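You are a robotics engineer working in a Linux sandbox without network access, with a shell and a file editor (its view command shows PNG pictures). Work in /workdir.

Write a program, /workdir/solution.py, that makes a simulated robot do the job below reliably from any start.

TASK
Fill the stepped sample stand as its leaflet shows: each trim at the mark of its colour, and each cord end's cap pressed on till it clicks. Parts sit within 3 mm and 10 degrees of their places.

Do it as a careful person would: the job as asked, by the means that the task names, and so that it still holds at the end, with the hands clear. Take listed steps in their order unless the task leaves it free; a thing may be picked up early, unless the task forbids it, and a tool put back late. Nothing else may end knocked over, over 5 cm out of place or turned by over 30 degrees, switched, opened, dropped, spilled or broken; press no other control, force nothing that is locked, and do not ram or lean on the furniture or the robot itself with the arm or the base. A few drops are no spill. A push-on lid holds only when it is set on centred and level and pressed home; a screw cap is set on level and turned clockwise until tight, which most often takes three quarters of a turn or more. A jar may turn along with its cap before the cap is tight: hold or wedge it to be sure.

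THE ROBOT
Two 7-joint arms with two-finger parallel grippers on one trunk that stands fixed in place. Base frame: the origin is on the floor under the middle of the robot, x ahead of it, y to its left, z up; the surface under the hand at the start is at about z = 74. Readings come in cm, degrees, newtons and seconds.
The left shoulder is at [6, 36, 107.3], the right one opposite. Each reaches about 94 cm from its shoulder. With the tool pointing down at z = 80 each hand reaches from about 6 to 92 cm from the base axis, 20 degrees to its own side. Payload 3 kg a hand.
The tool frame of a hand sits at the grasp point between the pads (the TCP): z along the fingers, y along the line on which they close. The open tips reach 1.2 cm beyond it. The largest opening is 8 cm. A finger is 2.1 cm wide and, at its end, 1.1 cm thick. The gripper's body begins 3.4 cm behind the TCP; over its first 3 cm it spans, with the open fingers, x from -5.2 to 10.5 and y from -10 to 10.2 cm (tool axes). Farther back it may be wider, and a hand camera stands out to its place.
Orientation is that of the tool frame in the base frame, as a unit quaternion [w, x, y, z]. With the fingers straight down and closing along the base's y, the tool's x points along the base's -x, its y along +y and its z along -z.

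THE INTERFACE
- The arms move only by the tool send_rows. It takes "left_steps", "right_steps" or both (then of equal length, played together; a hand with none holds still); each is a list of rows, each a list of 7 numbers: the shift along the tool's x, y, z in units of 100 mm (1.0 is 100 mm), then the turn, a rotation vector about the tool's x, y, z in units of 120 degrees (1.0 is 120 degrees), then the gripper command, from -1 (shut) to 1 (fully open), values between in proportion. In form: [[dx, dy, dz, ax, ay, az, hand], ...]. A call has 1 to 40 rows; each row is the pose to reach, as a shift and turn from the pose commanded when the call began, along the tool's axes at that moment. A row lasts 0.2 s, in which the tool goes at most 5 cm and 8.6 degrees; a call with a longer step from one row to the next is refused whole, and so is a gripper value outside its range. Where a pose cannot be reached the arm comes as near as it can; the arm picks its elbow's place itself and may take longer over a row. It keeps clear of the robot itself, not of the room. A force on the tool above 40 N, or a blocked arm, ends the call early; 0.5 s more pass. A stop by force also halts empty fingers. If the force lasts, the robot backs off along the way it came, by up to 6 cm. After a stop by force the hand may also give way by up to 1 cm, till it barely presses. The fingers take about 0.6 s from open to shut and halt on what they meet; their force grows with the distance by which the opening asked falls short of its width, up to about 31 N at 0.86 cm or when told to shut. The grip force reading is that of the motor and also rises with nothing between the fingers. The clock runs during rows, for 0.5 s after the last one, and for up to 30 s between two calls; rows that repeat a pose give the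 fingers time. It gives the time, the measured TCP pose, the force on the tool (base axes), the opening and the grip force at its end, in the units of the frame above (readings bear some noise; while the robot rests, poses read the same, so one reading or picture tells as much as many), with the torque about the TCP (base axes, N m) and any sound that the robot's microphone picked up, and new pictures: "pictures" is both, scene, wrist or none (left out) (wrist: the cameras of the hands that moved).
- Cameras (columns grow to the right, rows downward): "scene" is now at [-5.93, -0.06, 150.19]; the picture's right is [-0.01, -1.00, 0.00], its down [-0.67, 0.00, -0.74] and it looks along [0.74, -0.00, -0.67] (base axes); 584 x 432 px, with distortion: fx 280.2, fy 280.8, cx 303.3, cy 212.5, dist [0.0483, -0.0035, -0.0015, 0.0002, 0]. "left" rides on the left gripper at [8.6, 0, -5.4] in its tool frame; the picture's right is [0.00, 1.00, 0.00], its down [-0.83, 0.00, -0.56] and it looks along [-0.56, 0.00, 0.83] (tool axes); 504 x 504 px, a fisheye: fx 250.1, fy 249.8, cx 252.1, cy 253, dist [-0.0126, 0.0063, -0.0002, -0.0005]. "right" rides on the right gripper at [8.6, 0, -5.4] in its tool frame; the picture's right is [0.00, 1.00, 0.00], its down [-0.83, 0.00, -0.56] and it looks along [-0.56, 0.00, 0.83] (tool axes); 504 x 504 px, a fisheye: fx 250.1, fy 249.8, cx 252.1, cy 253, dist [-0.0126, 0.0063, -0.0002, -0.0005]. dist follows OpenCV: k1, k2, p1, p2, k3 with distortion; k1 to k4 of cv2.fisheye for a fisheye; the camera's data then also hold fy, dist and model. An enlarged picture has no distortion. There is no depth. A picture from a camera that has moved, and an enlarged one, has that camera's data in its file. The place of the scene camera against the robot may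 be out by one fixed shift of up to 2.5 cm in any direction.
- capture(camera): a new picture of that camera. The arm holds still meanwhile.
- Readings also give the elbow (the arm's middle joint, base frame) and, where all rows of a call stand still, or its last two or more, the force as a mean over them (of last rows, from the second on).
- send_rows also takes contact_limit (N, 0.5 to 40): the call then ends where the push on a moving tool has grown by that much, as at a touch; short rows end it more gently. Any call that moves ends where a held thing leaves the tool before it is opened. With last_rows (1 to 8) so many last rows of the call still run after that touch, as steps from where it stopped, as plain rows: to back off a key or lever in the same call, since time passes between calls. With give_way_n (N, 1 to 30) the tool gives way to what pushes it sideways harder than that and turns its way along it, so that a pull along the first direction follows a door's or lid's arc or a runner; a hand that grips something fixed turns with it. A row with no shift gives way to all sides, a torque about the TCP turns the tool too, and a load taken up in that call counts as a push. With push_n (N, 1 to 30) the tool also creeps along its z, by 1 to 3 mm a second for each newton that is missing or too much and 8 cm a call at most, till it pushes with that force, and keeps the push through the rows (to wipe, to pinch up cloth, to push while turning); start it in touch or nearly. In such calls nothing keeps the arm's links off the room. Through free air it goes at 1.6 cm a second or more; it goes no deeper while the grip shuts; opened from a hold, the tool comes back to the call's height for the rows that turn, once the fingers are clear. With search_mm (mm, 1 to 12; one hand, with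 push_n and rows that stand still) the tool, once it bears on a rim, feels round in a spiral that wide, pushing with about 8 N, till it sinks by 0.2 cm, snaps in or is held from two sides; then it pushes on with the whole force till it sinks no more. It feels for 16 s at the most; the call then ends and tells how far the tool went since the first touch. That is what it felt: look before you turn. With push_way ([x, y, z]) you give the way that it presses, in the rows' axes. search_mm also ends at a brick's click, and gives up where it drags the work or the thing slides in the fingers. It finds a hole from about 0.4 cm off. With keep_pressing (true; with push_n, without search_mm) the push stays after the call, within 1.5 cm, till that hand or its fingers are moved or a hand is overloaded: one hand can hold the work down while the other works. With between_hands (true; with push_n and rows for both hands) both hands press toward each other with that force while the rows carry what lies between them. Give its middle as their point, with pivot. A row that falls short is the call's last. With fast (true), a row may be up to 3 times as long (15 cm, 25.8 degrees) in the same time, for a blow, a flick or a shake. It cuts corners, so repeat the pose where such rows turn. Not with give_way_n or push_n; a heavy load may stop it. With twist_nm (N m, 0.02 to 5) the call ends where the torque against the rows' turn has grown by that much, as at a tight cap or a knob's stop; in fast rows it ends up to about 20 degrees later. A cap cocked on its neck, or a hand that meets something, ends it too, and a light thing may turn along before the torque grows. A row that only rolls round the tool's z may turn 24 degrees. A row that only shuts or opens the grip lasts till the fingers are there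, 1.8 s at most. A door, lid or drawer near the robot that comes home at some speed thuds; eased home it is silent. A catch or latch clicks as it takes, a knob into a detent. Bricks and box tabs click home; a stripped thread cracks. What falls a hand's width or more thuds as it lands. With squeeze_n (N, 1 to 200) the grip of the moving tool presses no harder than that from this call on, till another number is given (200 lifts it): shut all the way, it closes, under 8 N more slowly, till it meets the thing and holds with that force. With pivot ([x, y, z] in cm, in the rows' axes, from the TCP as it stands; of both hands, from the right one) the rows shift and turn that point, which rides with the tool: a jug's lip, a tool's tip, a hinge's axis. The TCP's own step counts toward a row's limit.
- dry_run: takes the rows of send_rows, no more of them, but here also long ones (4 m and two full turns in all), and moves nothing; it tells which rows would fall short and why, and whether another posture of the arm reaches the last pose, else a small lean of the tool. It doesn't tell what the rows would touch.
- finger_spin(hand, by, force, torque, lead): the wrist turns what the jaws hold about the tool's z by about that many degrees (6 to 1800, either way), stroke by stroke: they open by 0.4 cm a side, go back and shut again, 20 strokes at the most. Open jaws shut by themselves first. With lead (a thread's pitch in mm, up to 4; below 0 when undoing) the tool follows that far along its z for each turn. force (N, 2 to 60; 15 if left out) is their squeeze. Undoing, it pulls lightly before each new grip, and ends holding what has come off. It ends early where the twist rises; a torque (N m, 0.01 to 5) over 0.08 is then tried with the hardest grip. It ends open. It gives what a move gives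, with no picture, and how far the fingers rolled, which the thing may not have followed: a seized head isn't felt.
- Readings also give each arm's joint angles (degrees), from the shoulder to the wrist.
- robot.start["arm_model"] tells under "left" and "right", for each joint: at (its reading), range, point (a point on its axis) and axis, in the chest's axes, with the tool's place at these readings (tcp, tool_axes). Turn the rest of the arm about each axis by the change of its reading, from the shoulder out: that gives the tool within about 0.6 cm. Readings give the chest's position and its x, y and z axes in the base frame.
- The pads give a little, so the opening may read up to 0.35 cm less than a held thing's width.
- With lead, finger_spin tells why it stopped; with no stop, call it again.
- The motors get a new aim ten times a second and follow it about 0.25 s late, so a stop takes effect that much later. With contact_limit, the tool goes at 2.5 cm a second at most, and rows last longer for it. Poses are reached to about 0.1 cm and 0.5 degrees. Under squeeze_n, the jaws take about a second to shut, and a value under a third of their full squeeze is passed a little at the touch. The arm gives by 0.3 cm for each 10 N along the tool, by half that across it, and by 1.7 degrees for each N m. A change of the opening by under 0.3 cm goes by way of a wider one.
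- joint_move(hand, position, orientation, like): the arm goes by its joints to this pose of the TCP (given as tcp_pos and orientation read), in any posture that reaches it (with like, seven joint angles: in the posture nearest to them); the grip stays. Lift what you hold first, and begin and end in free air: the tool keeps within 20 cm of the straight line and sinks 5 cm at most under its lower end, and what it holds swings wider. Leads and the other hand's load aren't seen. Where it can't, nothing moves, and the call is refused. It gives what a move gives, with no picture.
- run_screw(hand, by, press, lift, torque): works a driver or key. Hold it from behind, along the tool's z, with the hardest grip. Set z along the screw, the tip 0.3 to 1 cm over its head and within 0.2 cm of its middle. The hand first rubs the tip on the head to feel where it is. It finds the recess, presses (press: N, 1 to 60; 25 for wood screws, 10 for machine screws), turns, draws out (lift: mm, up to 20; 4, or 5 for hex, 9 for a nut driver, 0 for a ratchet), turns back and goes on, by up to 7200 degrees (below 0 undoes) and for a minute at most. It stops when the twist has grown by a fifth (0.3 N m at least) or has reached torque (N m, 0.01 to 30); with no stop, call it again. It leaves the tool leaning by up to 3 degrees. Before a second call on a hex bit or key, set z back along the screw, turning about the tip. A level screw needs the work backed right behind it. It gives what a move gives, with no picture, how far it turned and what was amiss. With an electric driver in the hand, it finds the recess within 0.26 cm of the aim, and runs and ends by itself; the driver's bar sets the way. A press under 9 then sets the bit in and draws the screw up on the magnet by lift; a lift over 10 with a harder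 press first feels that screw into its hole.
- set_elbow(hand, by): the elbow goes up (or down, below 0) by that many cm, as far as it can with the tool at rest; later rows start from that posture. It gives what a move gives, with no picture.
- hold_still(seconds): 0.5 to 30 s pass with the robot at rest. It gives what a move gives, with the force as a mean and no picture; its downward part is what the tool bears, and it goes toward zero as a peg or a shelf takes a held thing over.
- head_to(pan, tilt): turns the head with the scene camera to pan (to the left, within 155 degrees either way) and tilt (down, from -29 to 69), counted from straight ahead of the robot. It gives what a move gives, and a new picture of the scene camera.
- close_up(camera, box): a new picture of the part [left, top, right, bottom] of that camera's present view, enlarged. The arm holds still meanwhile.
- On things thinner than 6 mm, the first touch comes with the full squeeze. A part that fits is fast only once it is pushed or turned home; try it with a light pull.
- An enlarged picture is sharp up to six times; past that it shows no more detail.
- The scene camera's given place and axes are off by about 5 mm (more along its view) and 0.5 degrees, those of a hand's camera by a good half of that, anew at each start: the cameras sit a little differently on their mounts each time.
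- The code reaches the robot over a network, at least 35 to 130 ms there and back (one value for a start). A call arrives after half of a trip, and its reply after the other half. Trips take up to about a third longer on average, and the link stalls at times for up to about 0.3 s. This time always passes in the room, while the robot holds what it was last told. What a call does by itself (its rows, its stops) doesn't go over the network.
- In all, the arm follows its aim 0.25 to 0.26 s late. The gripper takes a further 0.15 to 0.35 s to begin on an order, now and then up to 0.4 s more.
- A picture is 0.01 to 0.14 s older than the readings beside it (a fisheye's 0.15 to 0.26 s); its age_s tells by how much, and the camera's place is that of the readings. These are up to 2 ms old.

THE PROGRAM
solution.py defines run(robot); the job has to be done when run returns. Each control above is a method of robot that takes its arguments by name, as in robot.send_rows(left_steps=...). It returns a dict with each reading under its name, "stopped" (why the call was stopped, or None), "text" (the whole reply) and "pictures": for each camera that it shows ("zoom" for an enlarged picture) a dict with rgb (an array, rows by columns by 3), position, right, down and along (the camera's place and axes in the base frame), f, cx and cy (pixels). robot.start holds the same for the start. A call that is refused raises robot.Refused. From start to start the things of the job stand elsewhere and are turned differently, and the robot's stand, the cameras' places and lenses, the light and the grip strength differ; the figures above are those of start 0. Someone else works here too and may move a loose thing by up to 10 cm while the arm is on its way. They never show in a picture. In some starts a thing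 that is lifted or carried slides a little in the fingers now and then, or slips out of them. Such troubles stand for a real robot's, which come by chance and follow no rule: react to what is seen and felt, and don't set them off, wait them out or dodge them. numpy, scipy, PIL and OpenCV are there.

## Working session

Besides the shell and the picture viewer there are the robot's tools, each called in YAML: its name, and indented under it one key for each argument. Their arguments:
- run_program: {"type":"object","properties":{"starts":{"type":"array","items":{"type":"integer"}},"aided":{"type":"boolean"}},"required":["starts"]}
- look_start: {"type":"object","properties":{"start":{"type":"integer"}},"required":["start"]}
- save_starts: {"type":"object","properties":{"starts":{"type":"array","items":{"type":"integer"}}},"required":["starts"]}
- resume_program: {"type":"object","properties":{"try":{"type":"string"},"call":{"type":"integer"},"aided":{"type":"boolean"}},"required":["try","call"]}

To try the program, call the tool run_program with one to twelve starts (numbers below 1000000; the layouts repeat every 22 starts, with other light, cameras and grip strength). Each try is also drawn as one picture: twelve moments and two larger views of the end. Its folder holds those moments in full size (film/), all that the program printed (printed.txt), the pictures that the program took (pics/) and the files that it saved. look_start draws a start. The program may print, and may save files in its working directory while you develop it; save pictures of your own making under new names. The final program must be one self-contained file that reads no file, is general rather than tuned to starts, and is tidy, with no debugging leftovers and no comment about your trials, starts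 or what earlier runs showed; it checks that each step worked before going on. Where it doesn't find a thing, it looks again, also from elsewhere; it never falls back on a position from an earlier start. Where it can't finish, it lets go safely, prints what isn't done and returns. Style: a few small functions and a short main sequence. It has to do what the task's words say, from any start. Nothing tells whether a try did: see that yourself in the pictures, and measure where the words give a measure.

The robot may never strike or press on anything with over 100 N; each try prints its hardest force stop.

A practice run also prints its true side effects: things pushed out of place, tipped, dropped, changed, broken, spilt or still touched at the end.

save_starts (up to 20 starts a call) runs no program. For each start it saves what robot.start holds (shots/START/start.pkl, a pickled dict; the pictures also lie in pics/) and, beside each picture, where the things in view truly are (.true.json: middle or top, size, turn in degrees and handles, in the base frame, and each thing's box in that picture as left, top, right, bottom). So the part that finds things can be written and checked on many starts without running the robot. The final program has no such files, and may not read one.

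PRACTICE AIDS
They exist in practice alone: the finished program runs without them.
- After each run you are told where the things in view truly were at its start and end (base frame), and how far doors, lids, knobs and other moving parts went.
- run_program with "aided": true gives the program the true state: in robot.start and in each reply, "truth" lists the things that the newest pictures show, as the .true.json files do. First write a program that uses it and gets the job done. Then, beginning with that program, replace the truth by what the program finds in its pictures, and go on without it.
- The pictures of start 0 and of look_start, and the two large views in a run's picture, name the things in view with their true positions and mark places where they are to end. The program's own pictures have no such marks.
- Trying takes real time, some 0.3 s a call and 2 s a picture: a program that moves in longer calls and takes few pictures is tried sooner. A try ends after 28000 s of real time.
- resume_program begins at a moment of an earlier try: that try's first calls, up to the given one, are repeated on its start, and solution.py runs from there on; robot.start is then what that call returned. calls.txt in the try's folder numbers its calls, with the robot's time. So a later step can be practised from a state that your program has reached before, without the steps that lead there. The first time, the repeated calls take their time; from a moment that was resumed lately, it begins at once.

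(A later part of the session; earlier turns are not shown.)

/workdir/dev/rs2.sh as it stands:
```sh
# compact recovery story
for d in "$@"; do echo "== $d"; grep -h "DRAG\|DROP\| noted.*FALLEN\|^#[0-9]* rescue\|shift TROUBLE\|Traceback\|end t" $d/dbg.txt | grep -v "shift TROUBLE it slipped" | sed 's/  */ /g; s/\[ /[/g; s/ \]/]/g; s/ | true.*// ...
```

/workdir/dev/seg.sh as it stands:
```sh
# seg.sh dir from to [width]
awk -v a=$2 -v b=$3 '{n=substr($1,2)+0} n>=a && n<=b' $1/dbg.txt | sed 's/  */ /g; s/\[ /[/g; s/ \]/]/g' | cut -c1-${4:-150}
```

run_program:
  starts: [3,4,5,6,7,8,9,16,17,18]

```text
start 3: the program ran to its end; ended at 1040 s after 732 calls; force stops 0; side effects: none; picture: runs/033_start3/film.png
truly, at the start (base frame, cm): d-ring middle [69.3, 34.7, 76.2], turned -120.0 degrees; d-ring middle [82.1, 36.0, 76.3], turned -120.0 degrees; d-ring middle [82.7, 26.9, 76.4], turned -120.0 degrees; d-ring middle [73.1, 41.3, 76.6], turned -120.0 degrees; strap slider middle [78.2, 29.5, 76.3], turned -120.0 degrees; strap slider middle [77.6, 38.7, 76.3], turned -120.0 degrees; strap slider middle [86.6, 33.4, 76.3], turned -120.0 degrees; cord end bell middle [82.2, -36.1, 76.2], turned -113.0 degrees; cord end bell middle [86.3, -26.5, 76.2], turned -113.0 degrees; cord end bell middle [84.3, -31.3, 76.2], turned -113.0 degrees; cord bead middle [65.4, -5.3, 75.1], turned -78.0 degrees; cord bead middle [67.3, 15.7, 75.1], turned -115.0 degrees; cord bead middle [66.1, -0.7, 75.1], turned -65.0 degrees; cord end cap middle [78.4, -28.8, 75.8], turned -113.0 degrees; cord end cap middle [76.3, -33.6, 75.8], turned -113.0 degrees; cord end cap middle [80.4, -24.0, 75.8], turned -113.0 degrees
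truly, at the end (base frame, cm): d-ring middle [88.7, 12.7, 80.1], turned -90.0 degrees; d-ring middle [88.7, 6.4, 80.2], turned -90.0 degrees; d-ring middle [88.7, -0.6, 80.3], turned -90.0 degrees; d-ring middle [88.7, -8.3, 80.5], turned -90.0 degrees; strap slider middle [83.2, 10.7, 78.6], turned -90.0 degrees; strap slider middle [83.2, 2.3, 78.6], turned -90.0 degrees; strap slider middle [83.2, -6.6, 78.6], turned -90.0 degrees; cord end bell middle [77.3, 13.9, 76.9], turned -100.0 degrees; cord end bell middle [77.2, 9.1, 76.9], turned -76.0 degrees; cord end bell middle [77.3, 4.4, 76.9], turned -112.0 degrees; cord bead middle [77.3, -0.9, 76.7], turned -78.0 degrees; cord bead middle [77.3, -5.7, 76.7], turned 103.0 degrees; cord bead middle [77.3, -10.5, 76.7], turned -68.0 degrees; cord end cap middle [77.3, 13.9, 78.6], turned -116.0 degrees; cord end cap middle [77.2, 9.1, 78.6], turned -115.0 degrees; cord end cap middle [77.3, 4.4, 78.6], turned -117.0 degrees
red D-ring: it slipped out
blue D-ring: it slipped out
purple slider: it slipped out
orange bead: it slipped out

start 4: the program ran to its end; ended at 2130 s after 1334 calls; force stops 0; side effects: none; picture: runs/033_start4/film.png
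truly, at the start (base frame, cm): d-ring middle [64.7, 32.8, 76.2], turned -120.0 degrees; d-ring middle [77.5, 34.2, 76.3], turned -120.0 degrees; d-ring middle [78.2, 25.0, 76.4], turned -120.0 degrees; d-ring middle [68.5, 39.4, 76.6], turned -120.0 degrees; strap slider middle [73.7, 27.6, 76.3], turned -120.0 degrees; strap slider middle [73.0, 36.8, 76.3], turned -120.0 degrees; strap slider middle [82.0, 31.6, 76.3], turned -120.0 degrees; cord end bell middle [77.0, -27.8, 76.2], turned -89.0 degrees; cord end bell middle [76.8, -17.4, 76.2], turned -89.0 degrees; cord end bell middle [76.9, -22.6, 76.2], turned -89.0 degrees; cord bead middle [70.5, -10.3, 75.1], turned -116.0 degrees; cord bead middle [69.7, 12.5, 75.1], turned -98.0 degrees; cord bead middle [69.2, -4.5, 75.1], turned -65.0 degrees; cord end cap middle [70.5, -22.7, 75.8], turned -89.0 degrees; cord end cap middle [70.6, -27.9, 75.8], turned -89.0 degrees; cord end cap middle [70.4, -17.5, 75.8], turned -89.0 degrees
truly, at the end (base frame, cm): d-ring middle [88.7, 12.8, 80.1], turned -90.0 degrees; d-ring middle [88.7, 6.4, 80.2], turned 90.0 degrees; d-ring middle [90.1, -0.6, 79.4], turned -90.0 degrees; d-ring middle [88.7, -8.2, 80.5], turned 90.0 degrees; strap slider middle [83.2, 10.8, 78.6], turned -90.0 degrees; strap slider middle [83.2, 2.4, 78.6], turned -90.0 degrees; strap slider middle [83.2, -6.7, 78.6], turned -90.0 degrees; cord end bell middle [77.3, 14.0, 76.9], turned -60.0 degrees; cord end bell middle [77.3, 9.2, 76.9], turned -89.0 degrees; cord end bell middle [77.3, 4.4, 76.9], turned -97.0 degrees; cord bead middle [77.3, -0.9, 76.7], turned -93.0 degrees; cord bead middle [77.3, -5.6, 76.7], turned -113.0 degrees; cord bead middle [77.3, -10.5, 76.7], turned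 -65.0 degrees; cord end cap middle [77.3, 14.0, 78.6], turned -82.0 degrees; cord end cap middle [77.3, 9.2, 78.6], turned -90.0 degrees; cord end cap middle [77.3, 4.4, 78.6], turned -90.0 degrees
green D-ring: it slipped out
red D-ring: it slipped out
red D-ring: the fingers did not get round it
blue D-ring: it did not stay in its place
blue D-ring: no hand can get at it
blue D-ring: no hand can get at it
blue D-ring: no hand can get at it
blue D-ring: no hand can get at it
yellow slider: it slipped out
blue cap: it slipped out
blue D-ring: no hand can get at it
blue D-ring: no hand can get at it
blue D-ring: no hand can get at it
blue D-ring: no hand can get at it
blue D-ring: no hand can get at it
Not in place: blue D-ring

start 5: the program ran to its end; ended at 2685 s after 1580 calls; force stops 0; side effects: none; picture: runs/033_start5/film.png
truly, at the start (base frame, cm): d-ring middle [69.6, 28.2, 76.2], turned -107.0 degrees; d-ring middle [81.7, 32.5, 76.3], turned -107.0 degrees; d-ring middle [84.5, 23.8, 76.4], turned -107.0 degrees; d-ring middle [71.7, 35.5, 76.6], turned -107.0 degrees; strap slider middle [79.6, 25.3, 76.3], turned -107.0 degrees; strap slider middle [76.7, 34.0, 76.3], turned -107.0 degrees; strap slider middle [86.7, 31.1, 76.3], turned -107.0 degrees; cord end bell middle [71.6, -27.8, 76.2], turned -77.0 degrees; cord end bell middle [69.3, -17.7, 76.2], turned -77.0 degrees; cord end bell middle [70.4, -22.7, 76.2], turned -77.0 degrees; cord bead middle [70.6, -6.4, 75.1], turned -76.0 degrees; cord bead middle [70.3, 15.0, 75.1], turned -64.0 degrees; cord bead middle [69.5, 3.4, 75.1], turned -53.0 degrees; cord end cap middle [64.2, -24.2, 75.8], turned -77.0 degrees; cord end cap middle [65.4, -29.2, 75.8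], turned -77.0 degrees; cord end cap middle [63.0, -19.1, 75.8], turned -77.0 degrees
truly, at the end (base frame, cm): d-ring middle [88.7, 12.8, 80.1], turned 90.0 degrees; d-ring middle [88.8, 6.4, 80.2], turned -90.0 degrees; d-ring middle [88.8, -0.6, 80.3], turned -90.0 degrees; d-ring middle [88.7, -8.2, 80.5], turned -90.0 degrees; strap slider middle [83.3, 10.8, 78.6], turned -90.0 degrees; strap slider middle [83.2, 2.4, 78.6], turned -90.0 degrees; strap slider middle [83.3, -6.6, 78.6], turned 90.0 degrees; cord end bell middle [77.3, 14.0, 76.9], turned -39.0 degrees; cord end bell middle [77.3, 9.3, 76.9], turned -76.0 degrees; cord end bell middle [77.3, 4.4, 76.9], turned -46.0 degrees; cord bead middle [77.3, -0.8, 76.7], turned -54.0 degrees; cord bead middle [77.3, -5.7, 76.7], turned -75.0 degrees; cord bead middle [77.4, -10.4, 76.7], turned -53.0 degrees; cord end cap middle [77.3, 14.0, 78.6], turned -34.0 degrees; cord end cap middle [77.3, 9.3, 78.6], turned -77.0 degrees; cord end cap middle [77.3, 4.4, 78.6], turned -77.0 degrees
black D-ring: it slipped out
blue D-ring: it slipped out
black D-ring: out of reach
black D-ring: out of reach
black D-ring: out of reach
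black D-ring: out of reach
black D-ring: out of reach
yellow slider: it slipped out
red cap: it slipped out

start 6: the program ran to its end; ended at 1253 s after 807 calls; force stops 0; side effects: none; picture: runs/033_start6/film.png
truly, at the start (base frame, cm): d-ring middle [68.6, 23.6, 76.2], turned -55.0 degrees; d-ring middle [72.9, 35.8, 76.3], turned -55.0 degrees; d-ring middle [81.5, 32.5, 76.4], turned -55.0 degrees; d-ring middle [64.3, 29.8, 76.6], turned -55.0 degrees; strap slider middle [77.2, 29.5, 76.3], turned -55.0 degrees; strap slider middle [68.6, 32.8, 76.3], turned -55.0 degrees; strap slider middle [77.1, 38.7, 76.3], turned -55.0 degrees; cord end bell middle [82.8, -31.0, 76.2], turned -121.0 degrees; cord end bell middle [88.2, -22.1, 76.2], turned -121.0 degrees; cord end bell middle [85.5, -26.6, 76.2], turned -121.0 degrees; cord bead middle [61.5, 1.4, 75.1], turned -125.0 degrees; cord bead middle [68.1, 15.1, 75.1], turned -61.0 degrees; cord bead middle [69.4, -7.5, 75.1], turned -109.0 degrees; cord end cap middle [80.0, -23.3, 75.8], turned -121.0 degrees; cord end cap middle [77.3, -27.8, 75.8], turned -121.0 degrees; cord end cap middle [82.7, -18.8, 75.8], turned -121.0 degrees
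truly, at the end (base frame, cm): d-ring middle [88.7, 12.8, 80.1], turned -90.0 degrees; d-ring middle [88.7, 6.3, 80.2], turned -90.0 degrees; d-ring middle [88.7, -0.6, 80.3], turned -90.0 degrees; d-ring middle [88.7, -8.3, 80.5], turned -90.0 degrees; strap slider middle [83.2, 10.8, 78.6], turned -90.0 degrees; strap slider middle [83.2, 2.4, 78.6], turned -90.0 degrees; strap slider middle [83.2, -6.6, 78.6], turned -90.0 degrees; cord end bell middle [77.3, 14.0, 76.9], turned -113.0 degrees; cord end bell middle [77.3, 9.2, 76.9], turned -99.0 degrees; cord end bell middle [77.3, 4.4, 76.9], turned -117.0 degrees; cord bead middle [77.4, -0.8, 76.7], turned -110.0 degrees; cord bead middle [77.3, -5.5, 76.7], turned -46.0 degrees; cord bead middle [77.3, -10.4, 76.7], turned -94.0 degrees; cord end cap middle [77.3, 14.0, 78.6], turned -120.0 degrees; cord end cap middle [77.3, 9.2, 78.6], turned -121.0 degrees; cord end cap middle [77.3, 4.4, 78.6], turned -97.0 degrees
black D-ring: it slipped out
red D-ring: it slipped out
yellow slider: it slipped out
yellow cap: it slipped out

start 7: the program ran to its end; ended at 1519 s after 1004 calls; force stops 0; side effects: none; picture: runs/033_start7/film.png
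truly, at the start (base frame, cm): d-ring middle [70.0, 23.6, 76.2], turned -73.0 degrees; d-ring middle [77.7, 33.9, 76.3], turned -73.0 degrees; d-ring middle [84.9, 28.1, 76.4], turned -73.0 degrees; d-ring middle [67.8, 30.9, 76.6], turned -73.0 degrees; strap slider middle [79.9, 26.6, 76.3], turned -73.0 degrees; strap slider middle [72.7, 32.4, 76.3], turned -73.0 degrees; strap slider middle [82.7, 35.4, 76.3], turned -73.0 degrees; cord end bell middle [85.0, -30.2, 76.2], turned -96.0 degrees; cord end bell middle [86.1, -19.8, 76.2], turned -96.0 degrees; cord end bell middle [85.5, -25.0, 76.2], turned -96.0 degrees; cord bead middle [67.7, -4.0, 75.1], turned -118.0 degrees; cord bead middle [68.6, 13.1, 75.1], turned -66.0 degrees; cord bead middle [70.5, 1.5, 75.1], turned -114.0 degrees; cord end cap middle [79.2, -24.3, 75.8], turned -96.0 degrees; cord end cap middle [78.6, -29.5, 75.8], turned -96.0 degrees; cord end cap middle [79.7, -19.1, 75.8], turned -96.0 degrees
truly, at the end (base frame, cm): d-ring middle [88.7, 12.8, 80.1], turned -90.0 degrees; d-ring middle [88.7, 6.4, 80.2], turned 90.0 degrees; d-ring middle [88.7, -0.6, 80.3], turned -90.0 degrees; d-ring middle [88.7, -8.3, 80.5], turned -90.0 degrees; strap slider middle [83.3, 10.8, 78.6], turned -90.0 degrees; strap slider middle [83.2, 2.3, 78.6], turned -90.0 degrees; strap slider middle [83.2, -6.6, 78.6], turned -90.0 degrees; cord end bell middle [77.3, 14.0, 76.9], turned -81.0 degrees; cord end bell middle [77.4, 9.1, 76.9], turned -75.0 degrees; cord end bell middle [77.4, 4.3, 76.9], turned -96.0 degrees; cord bead middle [77.3, -0.8, 76.7], turned -103.0 degrees; cord bead middle [77.3, -5.7, 76.7], turned -52.0 degrees; cord bead middle [77.3, -10.5, 76.7], turned -98.0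 degrees; cord end cap middle [77.3, 14.0, 78.6], turned -96.0 degrees; cord end cap middle [77.4, 9.1, 78.6], turned -4.0 degrees; cord end cap middle [77.4, 4.3, 78.6], turned -94.0 degrees
red D-ring: it slipped out
blue D-ring: it slipped out
orange slider: it slipped out
blue cap: it slipped out
blue cap: out of reach
blue cap: out of reach

start 8: the program ran to its end; ended at 2951 s after 1755 calls; force stops 0; side effects: none; picture: runs/033_start8/film.png
truly, at the start (base frame, cm): d-ring middle [69.0, 25.3, 76.2], turned -80.0 degrees; d-ring middle [77.9, 34.6, 76.3], turned -80.0 degrees; d-ring middle [84.4, 28.1, 76.4], turned -80.0 degrees; d-ring middle [67.7, 32.8, 76.6], turned -80.0 degrees; strap slider middle [79.3, 27.2, 76.3], turned -80.0 degrees; strap slider middle [72.8, 33.7, 76.3], turned -80.0 degrees; strap slider middle [83.0, 35.6, 76.3], turned -80.0 degrees; cord end bell middle [85.7, -30.6, 76.2], turned -62.0 degrees; cord end bell middle [80.8, -21.5, 76.2], turned -62.0 degrees; cord end bell middle [83.3, -26.0, 76.2], turned -62.0 degrees; cord bead middle [63.0, -0.6, 75.1], turned -62.0 degrees; cord bead middle [71.3, 17.4, 75.1], turned -96.0 degrees; cord bead middle [69.7, -2.1, 75.1], turned -89.0 degrees; cord end cap middle [77.6, -29.0, 75.8], turned -62.0 degrees; cord end cap middle [80.0, -33.6, 75.8], turned -62.0 degrees; cord end cap middle [75.2, -24.5, 75.8], turned -62.0 degrees
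truly, at the end (base frame, cm): d-ring middle [86.7, 11.7, 80.1], turned 81.0 degrees; d-ring middle [85.7, 5.4, 80.2], turned -99.0 degrees; d-ring middle [84.7, -1.4, 80.3], turned -99.0 degrees; d-ring middle [83.5, -8.9, 80.5], turned -99.0 degrees; strap slider middle [80.9, 10.6, 78.6], turned -99.0 degrees; strap slider middle [79.6, 2.3, 78.6], turned -99.0 degrees; strap slider middle [73.1, -5.7, 75.8], turned -99.0 degrees; cord end bell middle [75.6, 14.7, 76.9], turned -42.0 degrees; cord end bell middle [74.9, 9.9, 76.9], turned -72.0 degrees; cord end bell middle [74.1, 5.1, 76.9], turned -24.0 degrees; cord bead middle [73.4, 0.0, 76.7], turned -39.0 degrees; cord bead middle [72.6, -4.7, 77.2], turned -52.0 degrees; cord bead middle [71.9, -9.5, 76.7], turned -88.0 degrees; cord end cap middle [75.6, 14.7, 78.6], turned 65.0 degrees; cord end cap middle [74.9, 9.9, 78.6], turned -72.0 degrees; cord end cap middle [74.1, 5.1, 78.6], turned -70.0 degrees
green D-ring: it slipped out
black D-ring: it slipped out
yellow slider: it slipped out
yellow slider: the fingers did not get round it
yellow slider: the fingers did not get round it
yellow slider: the fingers did not get round it
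yellow slider: the fingers did not get round it
yellow slider: the fingers did not get round it
yellow slider: the fingers did not get round it
yellow slider: the fingers did not get round it
yellow slider: the fingers did not get round it
red cap: it slipped out
orange bead: it does not go in
orange bead: it does not go in
orange bead: it does not go in
orange bead: it does not go in
orange bead: the fingers did not get round it
orange bead: it does not go in
abort

start 9: the program ran to its end; ended at 1098 s after 751 calls; force stops 0; side effects: none; picture: runs/033_start9/film.png
truly, at the start (base frame, cm): d-ring middle [60.5, 28.2, 76.2], turned -99.0 degrees; d-ring middle [71.9, 34.1, 76.3], turned -99.0 degrees; d-ring middle [75.9, 25.8, 76.4], turned -99.0 degrees; d-ring middle [61.7, 35.7, 76.6], turned -99.0 degrees; strap slider middle [70.7, 26.6, 76.3], turned -99.0 degrees; strap slider middle [66.8, 34.9, 76.3], turned -99.0 degrees; strap slider middle [77.1, 33.3, 76.3], turned -99.0 degrees; cord end bell middle [83.9, -31.6, 76.2], turned -118.0 degrees; cord end bell middle [88.8, -22.4, 76.2], turned -118.0 degrees; cord end bell middle [86.4, -27.0, 76.2], turned -118.0 degrees; cord bead middle [66.2, -10.1, 75.1], turned -57.0 degrees; cord bead middle [65.5, 7.6, 75.1], turned -129.0 degrees; cord bead middle [65.0, 0.1, 75.1], turned -76.0 degrees; cord end cap middle [80.7, -24.0, 75.8], turned -118.0 degrees; cord end cap middle [78.3, -28.6, 75.8], turned -118.0 degrees; cord end cap middle [83.2, -19.4, 75.8], turned -118.0 degrees
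truly, at the end (base frame, cm): d-ring middle [88.8, 12.8, 80.1], turned -90.0 degrees; d-ring middle [88.7, 6.4, 80.2], turned -90.0 degrees; d-ring middle [88.7, -0.6, 80.3], turned -90.0 degrees; d-ring middle [88.7, -8.3, 80.5], turned -90.0 degrees; strap slider middle [83.2, 10.7, 78.6], turned -91.0 degrees; strap slider middle [83.2, 2.4, 78.6], turned -90.0 degrees; strap slider middle [83.2, -6.7, 78.6], turned -90.0 degrees; cord end bell middle [77.4, 13.9, 76.9], turned -111.0 degrees; cord end bell middle [77.3, 9.2, 76.9], turned -96.0 degrees; cord end bell middle [77.3, 4.3, 76.9], turned -119.0 degrees; cord bead middle [77.4, -0.8, 76.7], turned -35.0 degrees; cord bead middle [77.3, -5.7, 76.7], turned -138.0 degrees; cord bead middle [77.3, -10.4, 76.7], turned -76.0 degrees; cord end cap middle [77.4, 13.9, 78.6], turned -120.0 degrees; cord end cap middle [77.3, 9.2, 78.6], turned -119.0 degrees; cord end cap middle [77.3, 4.3, 78.6], turned -119.0 degrees
green D-ring: it slipped out
red D-ring: it slipped out
purple slider: it slipped out
red cap: it slipped out

start 16: the program ran to its end; ended at 1406 s after 913 calls; force stops 0; side effects: none; picture: runs/033_start16/film.png
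truly, at the start (base frame, cm): d-ring middle [65.2, 25.0, 76.2], turned -91.0 degrees; d-ring middle [75.8, 32.4, 76.3], turned -91.0 degrees; d-ring middle [80.8, 24.6, 76.4], turned -91.0 degrees; d-ring middle [65.4, 32.6, 76.6], turned -91.0 degrees; strap slider middle [75.6, 24.8, 76.3], turned -91.0 degrees; strap slider middle [70.6, 32.5, 76.3], turned -91.0 degrees; strap slider middle [81.0, 32.2, 76.3], turned -91.0 degrees; cord end bell middle [72.6, -29.7, 76.2], turned -94.0 degrees; cord end bell middle [73.3, -19.4, 76.2], turned -94.0 degrees; cord end bell middle [73.0, -24.6, 76.2], turned -94.0 degrees; cord bead middle [68.4, -8.6, 75.1], turned -76.0 degrees; cord bead middle [66.2, 10.5, 75.1], turned -98.0 degrees; cord bead middle [65.8, 2.2, 75.1], turned -69.0 degrees; cord end cap middle [66.6, -24.1, 75.8], turned -94.0 degrees; cord end cap middle [66.2, -29.3, 75.8], turned -94.0 degrees; cord end cap middle [67.0, -18.9, 75.8], turned -94.0 degrees
truly, at the end (base frame, cm): d-ring middle [88.7, 12.7, 80.1], turned -89.0 degrees; d-ring middle [88.7, 6.4, 80.2], turned -90.0 degrees; d-ring middle [88.8, -0.7, 80.3], turned -90.0 degrees; d-ring middle [88.7, -8.2, 80.5], turned 90.0 degrees; strap slider middle [83.2, 10.7, 78.6], turned -90.0 degrees; strap slider middle [83.2, 2.3, 78.6], turned -90.0 degrees; strap slider middle [83.2, -6.7, 78.6], turned -90.0 degrees; cord end bell middle [77.3, 14.0, 76.9], turned -80.0 degrees; cord end bell middle [77.3, 9.2, 76.9], turned -56.0 degrees; cord end bell middle [77.3, 4.3, 76.9], turned -93.0 degrees; cord bead middle [77.3, -0.8, 76.7], turned -53.0 degrees; cord bead middle [77.3, -5.6, 76.7], turned -106.0 degrees; cord bead middle [77.3, -10.4, 76.7], turned -69.0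 degrees; cord end cap middle [77.3, 14.0, 78.6], turned -98.0 degrees; cord end cap middle [77.3, 9.2, 78.6], turned -93.0 degrees; cord end cap middle [77.3, 4.3, 78.6], turned -95.0 degrees
green D-ring: it slipped out
blue D-ring: it slipped out
yellow slider: it slipped out
red cap: stopped in row 7 (right hand): the held thing left the tool; the commanded pose is now the measured one
yellow cap: it slipped out

start 17: the program ran to its end; ended at 1178 s after 833 calls; force stops 0; side effects: none; picture: runs/033_start17/film.png
truly, at the start (base frame, cm): d-ring middle [64.8, 26.6, 76.2], turned -81.0 degrees; d-ring middle [73.8, 35.7, 76.3], turned -81.0 degrees; d-ring middle [80.2, 29.0, 76.4], turned -81.0 degrees; d-ring middle [63.6, 34.1, 76.6], turned -81.0 degrees; strap slider middle [75.0, 28.2, 76.3], turned -81.0 degrees; strap slider middle [68.7, 34.9, 76.3], turned -81.0 degrees; strap slider middle [79.0, 36.6, 76.3], turned -81.0 degrees; cord end bell middle [85.0, -30.7, 76.2], turned -81.0 degrees; cord end bell middle [83.3, -20.5, 76.2], turned -81.0 degrees; cord end bell middle [84.2, -25.6, 76.2], turned -81.0 degrees; cord bead middle [64.8, -2.9, 75.1], turned -119.0 degrees; cord bead middle [69.4, 8.7, 75.1], turned -102.0 degrees; cord bead middle [68.4, 3.7, 75.1], turned -103.0 degrees; cord end cap middle [77.9, -26.6, 75.8], turned -81.0 degrees; cord end cap middle [78.7, -31.8, 75.8], turned -81.0 degrees; cord end cap middle [77.0, -21.5, 75.8], turned -81.0 degrees
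truly, at the end (base frame, cm): d-ring middle [88.7, 12.8, 80.1], turned -91.0 degrees; d-ring middle [88.7, 6.3, 80.2], turned -90.0 degrees; d-ring middle [88.7, -0.6, 80.3], turned -90.0 degrees; d-ring middle [88.7, -8.2, 80.5], turned -90.0 degrees; strap slider middle [83.2, 10.8, 78.6], turned -91.0 degrees; strap slider middle [83.2, 2.4, 78.6], turned -90.0 degrees; strap slider middle [83.2, -6.6, 78.6], turned 90.0 degrees; cord end bell middle [77.4, 14.0, 76.9], turned -51.0 degrees; cord end bell middle [77.3, 9.1, 76.9], turned -81.0 degrees; cord end bell middle [77.4, 4.4, 76.9], turned -111.0 degrees; cord bead middle [77.3, -0.9, 76.7], turned -104.0 degrees; cord bead middle [77.3, -5.7, 76.7], turned -80.0 degrees; cord bead middle [77.3, -10.5, 76.7], turned -104.0 degrees; cord end cap middle [77.4, 14.0, 78.6], turned -75.0 degrees; cord end cap middle [77.3, 9.1, 78.6], turned -82.0 degrees; cord end cap middle [77.4, 4.4, 78.6], turned -82.0 degrees
green D-ring: it slipped out
red D-ring: it slipped out
yellow slider: it slipped out
yellow cap: it slipped out

start 18: the program ran to its end; ended at 1037 s after 706 calls; force stops 0; side effects: none; picture: runs/033_start18/film.png
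truly, at the start (base frame, cm): d-ring middle [65.8, 24.1, 76.2], turned -81.0 degrees; d-ring middle [74.9, 33.2, 76.3], turned -81.0 degrees; d-ring middle [81.2, 26.5, 76.4], turned -81.0 degrees; d-ring middle [64.6, 31.6, 76.6], turned -81.0 degrees; strap slider middle [76.0, 25.7, 76.3], turned -81.0 degrees; strap slider middle [69.8, 32.4, 76.3], turned -81.0 degrees; strap slider middle [80.0, 34.0, 76.3], turned -81.0 degrees; cord end bell middle [83.0, -31.5, 76.2], turned -65.0 degrees; cord end bell middle [78.6, -22.1, 76.2], turned -65.0 degrees; cord end bell middle [80.8, -26.8, 76.2], turned -65.0 degrees; cord bead middle [68.6, -5.1, 75.1], turned -51.0 degrees; cord bead middle [64.4, 7.5, 75.1], turned -54.0 degrees; cord bead middle [69.2, 2.5, 75.1], turned -106.0 degrees; cord end cap middle [75.0, -29.5, 75.8], turned -65.0 degrees; cord end cap middle [77.1, -34.2, 75.8], turned -65.0 degrees; cord end cap middle [72.8, -24.7, 75.8], turned -65.0 degrees
truly, at the end (base frame, cm): d-ring middle [88.7, 12.8, 80.1], turned -90.0 degrees; d-ring middle [88.7, 6.4, 80.2], turned -90.0 degrees; d-ring middle [88.7, -0.6, 80.3], turned -90.0 degrees; d-ring middle [88.7, -8.2, 80.5], turned -90.0 degrees; strap slider middle [83.2, 10.8, 78.6], turned -90.0 degrees; strap slider middle [83.2, 2.4, 78.6], turned -90.0 degrees; strap slider middle [83.2, -6.7, 78.6], turned -90.0 degrees; cord end bell middle [77.3, 14.0, 76.9], turned -36.0 degrees; cord end bell middle [77.3, 9.2, 76.9], turned -65.0 degrees; cord end bell middle [77.3, 4.4, 76.9], turned -35.0 degrees; cord bead middle [77.3, -0.8, 76.7], turned -28.0 degrees; cord bead middle [77.3, -5.7, 76.7], turned -54.0 degrees; cord bead middle [77.3, -10.4, 76.7], turned -90.0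 degrees; cord end cap middle [77.3, 14.0, 78.6], turned -50.0 degrees; cord end cap middle [77.3, 9.2, 78.6], turned -64.0 degrees; cord end cap middle [77.3, 4.4, 78.6], turned -64.0 degrees
green D-ring: it slipped out
red D-ring: it slipped out
orange slider: it slipped out
red cap: it slipped out
```

```bash
cd /workdir; W=120 sh dev/rs2.sh runs/033_start4 runs/033_start8 | awk '!s[$2 $3 $4 $5 $6 $7 $8 $9]++' | head -50;  W=120 sh dev/rs2.sh runs/033_start5 | head -24; W=120 sh dev/rs2.sh runs/033_start7 | tail -8; grep -c DRAG runs/033_*/dbg.txt | tr '\n' ' ' | sed 's/runs.033_//g; s/.dbg.txt//g'
```

```text
== runs/033_start4
#87 DROP green D-ring 0.77 [77.09 4.08 82.83]
#129 rescue green D-ring 0.98 left span 5.0 pitch 90 to [-7. 2. -1.35] up 0.0 180
#173 DROP red D-ring 1.00 [85.75 6.32 85.43]
#217 rescue red D-ring -0.34 left span 3.5 pitch 59 to [10.8 0. 3.2] up 1.0 0
#226 !! the fingers did not get round it
#268 DRAG red D-ring left from [85.07 8.26 78.76] way [-5. 0. 0.]
#291 rescue red D-ring -0.31 left span 3.5 pitch 59 to [10.8 0. 3.2] up 1.0 0
#291 DRAG red D-ring left from [83.5 8.34 78.] way [-3.54 -3.54 0.]
#314 rescue red D-ring 0.27 right span 3.5 pitch 59 to [10.8 0. 3.2] up 1.0 -0
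#443 !! it did not stay in its place
#481 rescue blue D-ring -inf left span 4.2 pitch 59 to [10.8 0. 3.2] up 1.0 0
#483 DRAG blue D-ring right from [90.28 -0.8 79.16] way [-8. 0. 0.]
#506 DRAG blue D-ring right from [90.29 -0.77 79.14] way [-8. 0. 0.]
#533 DRAG blue D-ring right from [90.28 -0.78 79.17] way [-8. 0. 0.]
#560 DRAG blue D-ring right from [90.3 -0.78 79.17] way [-8. 0. 0.]
#587 !! no hand can get at it
#731 rescue green D-ring 0.28 left span 5.0 pitch 59 to [10.8 0. 3.2] up 1.0 0
#858 DROP yellow slider 1.00 [80.5 -6.57 81.75]
#1047 DROP blue cap 0.85 [74.39 3.4 83.59]
#1334 end t 2129.8 real 2473
== runs/033_start8
#64 DROP green D-ring 0.66 [75.79 6.58 82.77]
#134 DROP black D-ring 0.81 [82.7 15.17 83.04]
#228 rescue black D-ring 0.51 left span 3.3 pitch 90 to [-7. 10. -1.35] up 0.0 180
#271 rescue black D-ring 0.62 left span 3.0 pitch 59 to [-0.5 8. 0.] up 1.0 0
#393 DROP yellow slider 1.00 [79.8 -6.76 81.88]
#429 rescue yellow slider -0.22 right span 5.0 pitch 59 to [5.75 0. 1.6] up 1.0 0
#431 DRAG yellow slider right from [77.78 -6.1 75.75] way [-8. 0. 0.]
#454 rescue yellow slider 0.75 right span 5.0 pitch 59 to [5.75 0. 1.6] up 1.0 0
#500 rescue yellow slider 0.45 right span 5.0 pitch 59 to [5.75 0. 1.6] up 1.0 0
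#549 rescue yellow slider 0.23 right span 5.0 pitch 59 to [5.75 0. 1.6] up 1.0 0
#598 rescue yellow slider 0.18 right span 5.8 pitch 107 to [-7. 4. -1.35] up 0.0 180
#640 rescue yellow slider 0.06 right span 5.0 pitch 59 to [5.75 0. 1.6] up 1.0 0
#695 rescue yellow slider -0.07 right span 5.8 pitch 107 to [-7. 4. -1.35] up 0.0 180
#737 rescue yellow slider -0.10 right span 5.0 pitch 110 to [-7. -10. -1.35] up 0.0 180
#785 rescue yellow slider -0.06 right span 5.6 pitch 90 to [-7. 4. -1.35] up 0.0 180
#917 DROP red cap 0.77 [74.36 3.92 84.1]
#963 rescue red cap 0.98 left span 2.2 pitch 59 to [0. -8. 0.] up 1.0 -0
#1171 !! it does not go in
#1755 end t 2951.2 real 3144
== runs/033_start5
#64 DROP black D-ring 0.47 [77.44 21. 82.91]
#191 DROP blue D-ring 0.79 [81.22 7.12 85.58]
#260 rescue black D-ring 0.91 left span 0.5 pitch 180 to [-7. 8. 0.95] up -1.0 180
#313 rescue black D-ring 0.98 left span 0.5 pitch 180 to [-7. 8. 0.95] up -1.0 -180
#361 rescue black D-ring 0.57 left span 3.2 pitch 133 to [-13. 0. -0.57] up -0.3 180
#396 rescue black D-ring 0.28 left span 3.0 pitch 59 to [10.8 -0. 3.2] up 1.0 0
#414 !! out of reach
#449 rescue black D-ring 0.40 right span 3.1 pitch 90 to [-7. 8. -1.35] up 0.0 180
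#498 rescue black D-ring 0.29 left span 3.0 pitch 59 to [10.8 -0. 3.2] up 1.0 0
#522 !! out of reach
#551 rescue black D-ring 0.29 left span 3.0 pitch 59 to [10.8 -0. 3.2] up 1.0 0
#577 !! out of reach
#606 rescue black D-ring 0.29 left span 3.0 pitch 59 to [10.8 -0. 3.2] up 1.0 0
#632 !! out of reach
#661 rescue black D-ring 0.05 right span 3.0 pitch 59 to [10.8 0. 3.2] up 1.0 0
#681 !! out of reach
#782 DROP yellow slider 0.27 [84.86 21.01 85.41]
#808 rescue yellow slider 0.12 left span 5.0 pitch 59 to [5.75 0. 1.6] up 1.0 0
#993 DROP red cap 0.56 [70.1 -3.11 83.52]
#1037 rescue red cap 0.75 right span 2.2 pitch 134 to [-13. 0. -0.16] up -0.3 180
#1077 rescue red cap 0.87 left span 2.2 pitch 110 to [-10. 0. -0.52] up 0.0 180
#1115 rescue red cap 0.87 left span 2.2 pitch 110 to [-10. 0. -0.52] up 0.0 180
#1153 rescue red cap 0.11 left span 2.2 pitch 59 to [11.3 -4. 3.2] up 1.0 -0
#649 rescue blue cap -0.22 right span 2.2 pitch 70 to [-7. 4. -0.52] up 0.0 180
#649 DRAG blue cap right from [76.55 -2.65 76.72] way [-2.41 0.65 0.]
#674 rescue blue cap 0.18 left span 2.2 pitch 59 to [11.3 -6. 3.2] up 1.0 0
#694 !! out of reach
#725 rescue blue cap 0.18 left span 2.2 pitch 59 to [11.3 -6. 3.2] up 1.0 0
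#745 !! out of reach
#776 rescue blue cap 0.18 left span 2.2 pitch 59 to [11.3 -6. 3.2] up 1.0 0
#1002 end t 1518.9 real 1597
start16:4 start17:0 start18:0 start3:0 start4:6 start5:0 start6:0 start7:3 start8:1 start9:0 
```

```bash
cd /workdir; F='guard\|anyway 2\|survey\|noted .*bead\|noted .*bell\|noted .*cap\|unnoted'; sh dev/seg.sh runs/033_start4 424 487 160 | grep -v "$F" | head -32; echo; sh dev/seg.sh runs/033_start8 429 470 160 | grep -v "$F" | head -18; echo;  sh dev/seg.sh runs/033_start5 396 414 260 | grep -v "$F" | tail -9
```

```text
#424 pushed 11 [0.12 -0.03 -0.27] F [-3.8 -3.9 9.9]
#424 LOWER blue D-ring False [0.18 0.05 0.43] F [-3.8 -3.9 9.9] [] [25 81 -7 38 -55 17 -104]
#428 stop right row 11 (right hand): F limit [] [86.28 -0.59 81.35] F [0.2 0.1 0.4] gap 4.12
#428 touch True [86.28 -0.59 81.35]
#428 FOOT [0. 0. -0.11]
#431 stand [-0.06 -0.09 0.01] -0.25 5
#432 held blue D-ring sc 0.91 d [0.15 -0.02 0.] [-0.1 -1.5 0.2] at [85.71 -0.77 80.55] gap 4.12
#435 stop right row 12 (right hand): F limit [] [88.28 -0.79 81.99] F [-0.3 0.1 2.3] gap 4.12
#436 pushed 11 [0.09 0.08 -0.21] F [0.4 -1.6 8.9]
#437 stop right row 6 (right hand): it sank and bears again, or is held from two sides; cmd is now the measured one [] [88.86 -0.63 81.11] F [1. -1. 1.5] gap 4.
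#437 pushed 11 [0.49 0.08 -0.67] F [1. -1. 1.5]
#437 LOWER blue D-ring True [0.53 0.08 -0.26] F [1. -1. 1.5] ['h: [0.51, 0.08, -0.67]'] [23 84 -3 33 -51 20 -111]
#442 stand [0.02 -0.01 0.02] -0.10 12
#443 look blue D-ring sc 0.65 d [0.57 0.03 0.] [0. 0. 0.9] at [89.28 -0.78 78.64] gap 5.13
#443 shift TROUBLE it did not stay in its place
#461 anyway 3 blue D-ring 0.93 [90.09 -0.8 79.24] tilt 112 az -0 hd 0 sunk 0.0
#461 noted blue D-ring 0.93 [90.09 -0.8 79.24] tilt 112 az -0 hd 0 sunk 0.0 FALLEN
#481 anyway 3 green D-ring 0.92 [66.39 3.78 74.26] tilt 90 az 180 hd 180 sunk 0.0
#481 noted green D-ring 0.92 [66.39 3.78 74.26] tilt 90 az 180 hd 180 sunk 0.0 FALLEN
#481 rescue blue D-ring -inf left span 4.2 pitch 59 cam +1 from [88.67 -0.8 79.81] 0 to [10.8 0. 3.2] up 1.0 0 t 750.6
#483 DRAG blue D-ring right from [90.28 -0.8 79.16] way [-8. 0. 0.] t 778.6
#485 grip 0.0 [90.05 -0.72 85.21] F [0.3 0.2 0.4] [16 86 21 27 -25 26 -176]
#487 touch False [89.91 -0.93 83.86]

#429 rescue yellow slider -0.22 right span 5.0 pitch 59 cam +1 from [79.22 -6.22 75.76] 175 to [5.75 0. 1.6] up 1.0 0 t 645.0
#431 DRAG yellow slider right from [77.78 -6.1 75.75] way [-8. 0. 0.] t 666.9
#433 grip 0.0 [78.94 -6.27 81.15] F [0. 0. -0.9] [7 59 22 72 -37 40 -137]
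#434 stop right row 18 (right hand): F limit [] [78.65 -6.12 78.11] F [0.2 -0.8 -0.4] gap 0.0
#434 touch True [78.65 -6.12 78.11]
#435 pushed 4 [0.09 0.06 -1.57] F [0.5 -0.6 2.9]
#454 anyway 3 yellow slider 0.92 [75.65 -5.94 75.68] tilt 89 az -8 hd -8 sunk 0.0
#454 noted yellow slider 0.92 [75.65 -5.94 75.68] tilt 89 az -8 hd -8 sunk 0.0 FALLEN
#454 rescue yellow slider 0.75 right span 5.0 pitch 59 cam +1 from [77.08 -6.15 75.69] 172 to [5.75 0. 1.6] up 1.0 0 t 710.9
#454 no go right [64.32 5.81 85.96] [74.93 -5.83 80.89] turn 173 [23 39 13 100 -60 28 -95] 
#457 UNWIND right [74.93 -5.83 80.89] 172 -> [72.02 -5.8 95.] [18 33 8 92 -17 44 44]
#461 look yellow slider sc 0.92 d [0. -0.05 -0.16] [0.5 -0. 0.] at [77.25 -6.12 75.69] gap 6.22
#463 stop right row 14 (right hand): F limit [] [75.04 -5.69 78.2] F [-0.4 1.6 0.5] gap 6.16
#465 shift TROUBLE the fingers did not get round it
#465 no go right [75.01 -5.74 81.92] [59. -18. 91.5] turn 172 [32 48 -10 92 -38 17 70] 
#468 UNWIND right [59. -18. 91.5] 0 -> [58.96 -18. 94.99] [-7 9 26 128 -10 36 -153]

#399 UNWIND left [61.2 1.86 79.37] 176 -> [61.22 1.87 94.98] [30 20 2 113 -11 35 37]
#403 look black D-ring sc 0.89 d [-0. 0.01 -0.02] [0.4 -0. -0.] at [62.16 1.76 74.14] gap 4.17
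#407 grip 2.91 [61.12 1.83 75.64] F [-0.1 0.2 0.5] [53 47 -27 112 -50 -5 85]
#408 no go left [61.14 1.89 76.85] [84.28 -16.03 81.75] turn 177 [53 45 -26 113 -50 -4 84] 
#411 stop right ft hand): the held thing left the tool; cmd is now the measured one ['heard: thud'] [61.66 -44.07 94.5] F [-0.1 -3. 0.5] gap 8.0
#411 UNWIND left [84.28 -16.03 81.75] 0 -> [70.53 -8.51 95.8] [31 56 8 47 -12 78 -69]
#412 no go left [70.53 -8.51 95.8] [84.28 -16.03 81.75] turn 87 [31 56 8 47 -12 78 -69] 
#412 set_down TROUBLE out of reach
#414 shift TROUBLE out of reach
```

```bash
cd /workdir; F='guard\|anyway 2\|survey\|noted .*bead\|noted .*bell\|noted .*cap\|unnoted'; sh dev/seg.sh runs/033_start7 684 694 330 | grep -v "$F" | tail -9; sh dev/seg.sh runs/033_start7 786 800 200 | grep -v "$F" | tail -9;  sh dev/seg.sh runs/033_start5 510 522 330 | grep -v "$F" | tail -7; W=120 sh dev/rs2.sh runs/033_start16 | tail -14
```

```text
#685 grip 2.0 [75.01 -2.87 77.64] F [-0.2 -0.4 0.7] [37 67 -14 58 20 51 116]
#686 no go left [75.05 -2.84 78.85] [85.7 -4.23 82.28] turn 95 [37 65 -14 59 20 51 116] 
#688 UNWIND left [85.7 -4.23 82.28] -0 -> [71.95 -2.73 95.04] [43 45 -19 72 18 59 117]
#689 no go left [71.95 -2.73 95.04] [85.7 -4.23 82.28] turn 95 [43 45 -19 72 18 59 117] 
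#689 set_down TROUBLE out of reach
#692 stop left row 24 (left hand): F limit [] [75.03 -2.83 77.65] F [-0.7 -0.3 0.7] gap 2.0
#692 touch True [75.03 -2.83 77.65]
#694 shift TROUBLE out of reach
#694 no go left [75.01 -2.86 81.44] [62. 44. 95.] turn 84 [38 62 -15 60 20 53 116] 
#788 stand NOT SEEN
#789 held blue cap sc 0.93 d [-0.1 -0.08 -0.] [0.2 0. 0.] at [86.16 -4.24 80.55] gap 2.02
#792 stop left row 16 (left hand): F limit [] [85.89 -4.13 80.59] F [0.7 -0.9 0.6] gap 2.02
#792 touch True [85.89 -4.13 80.59]
#792 SETDOWN blue cap [86.53 -4.13 79.74] tilt 0 az 169 hd -0
#514 set_down TROUBLE out of reach
#514 no go left [72.04 -16.03 94.98] [66.96 9.96 77.59] turn 180 [46 52 -9 63 -17 42 -126] 
#517 UNWIND left [66.96 9.96 77.59] 180 -> [67.01 9.97 95.07] [14 22 10 110 -15 36 34]
#520 stop left row 25 (left hand): F limit [] [66.99 9.91 75.58] F [0.4 -0.7 0.1] gap 2.95
#520 touch True [66.99 9.91 75.58]
#522 shift TROUBLE out of reach
#522 no go left [66.77 10.07 79.37] [59. 10. 91.5] turn 180 [40 42 -23 112 -53 -2 81] 
#123 rescue green D-ring -0.22 right span 5.0 pitch 59 to [10.8 0. 3.2] up 1.0 0
#125 DRAG green D-ring right from [77.22 -6.5 75.73] way [-7.73 2.07 0.]
#150 rescue green D-ring -0.22 right span 5.0 pitch 59 to [10.8 0. 3.2] up 1.0 0
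#152 DRAG green D-ring right from [77.11 -6.49 75.68] way [-7.73 2.07 0.]
#177 rescue green D-ring -0.22 right span 5.0 pitch 59 to [10.8 0. 3.2] up 1.0 0
#179 DRAG green D-ring right from [77.13 -6.46 75.75] way [-7.73 2.07 0.]
#204 rescue green D-ring -0.22 right span 5.0 pitch 59 to [10.8 0. 3.2] up 1.0 0
#206 DRAG green D-ring right from [77.11 -6.44 75.8] way [-7.73 2.07 0.]
#231 rescue green D-ring -0.22 right span 5.0 pitch 59 to [10.8 0. 3.2] up 1.0 0
#340 DROP blue D-ring 0.75 [80.62 7.85 82.76]
#508 DROP yellow slider 1.00 [80.19 -6.63 81.98]
#682 !! stopped in row 7 (right hand): the held thing left the tool; the commanded pose is now the measured one
#723 DROP yellow cap 1.00 [74.97 4.42 82.17]
#913 end t 1406.2 real 1582
```

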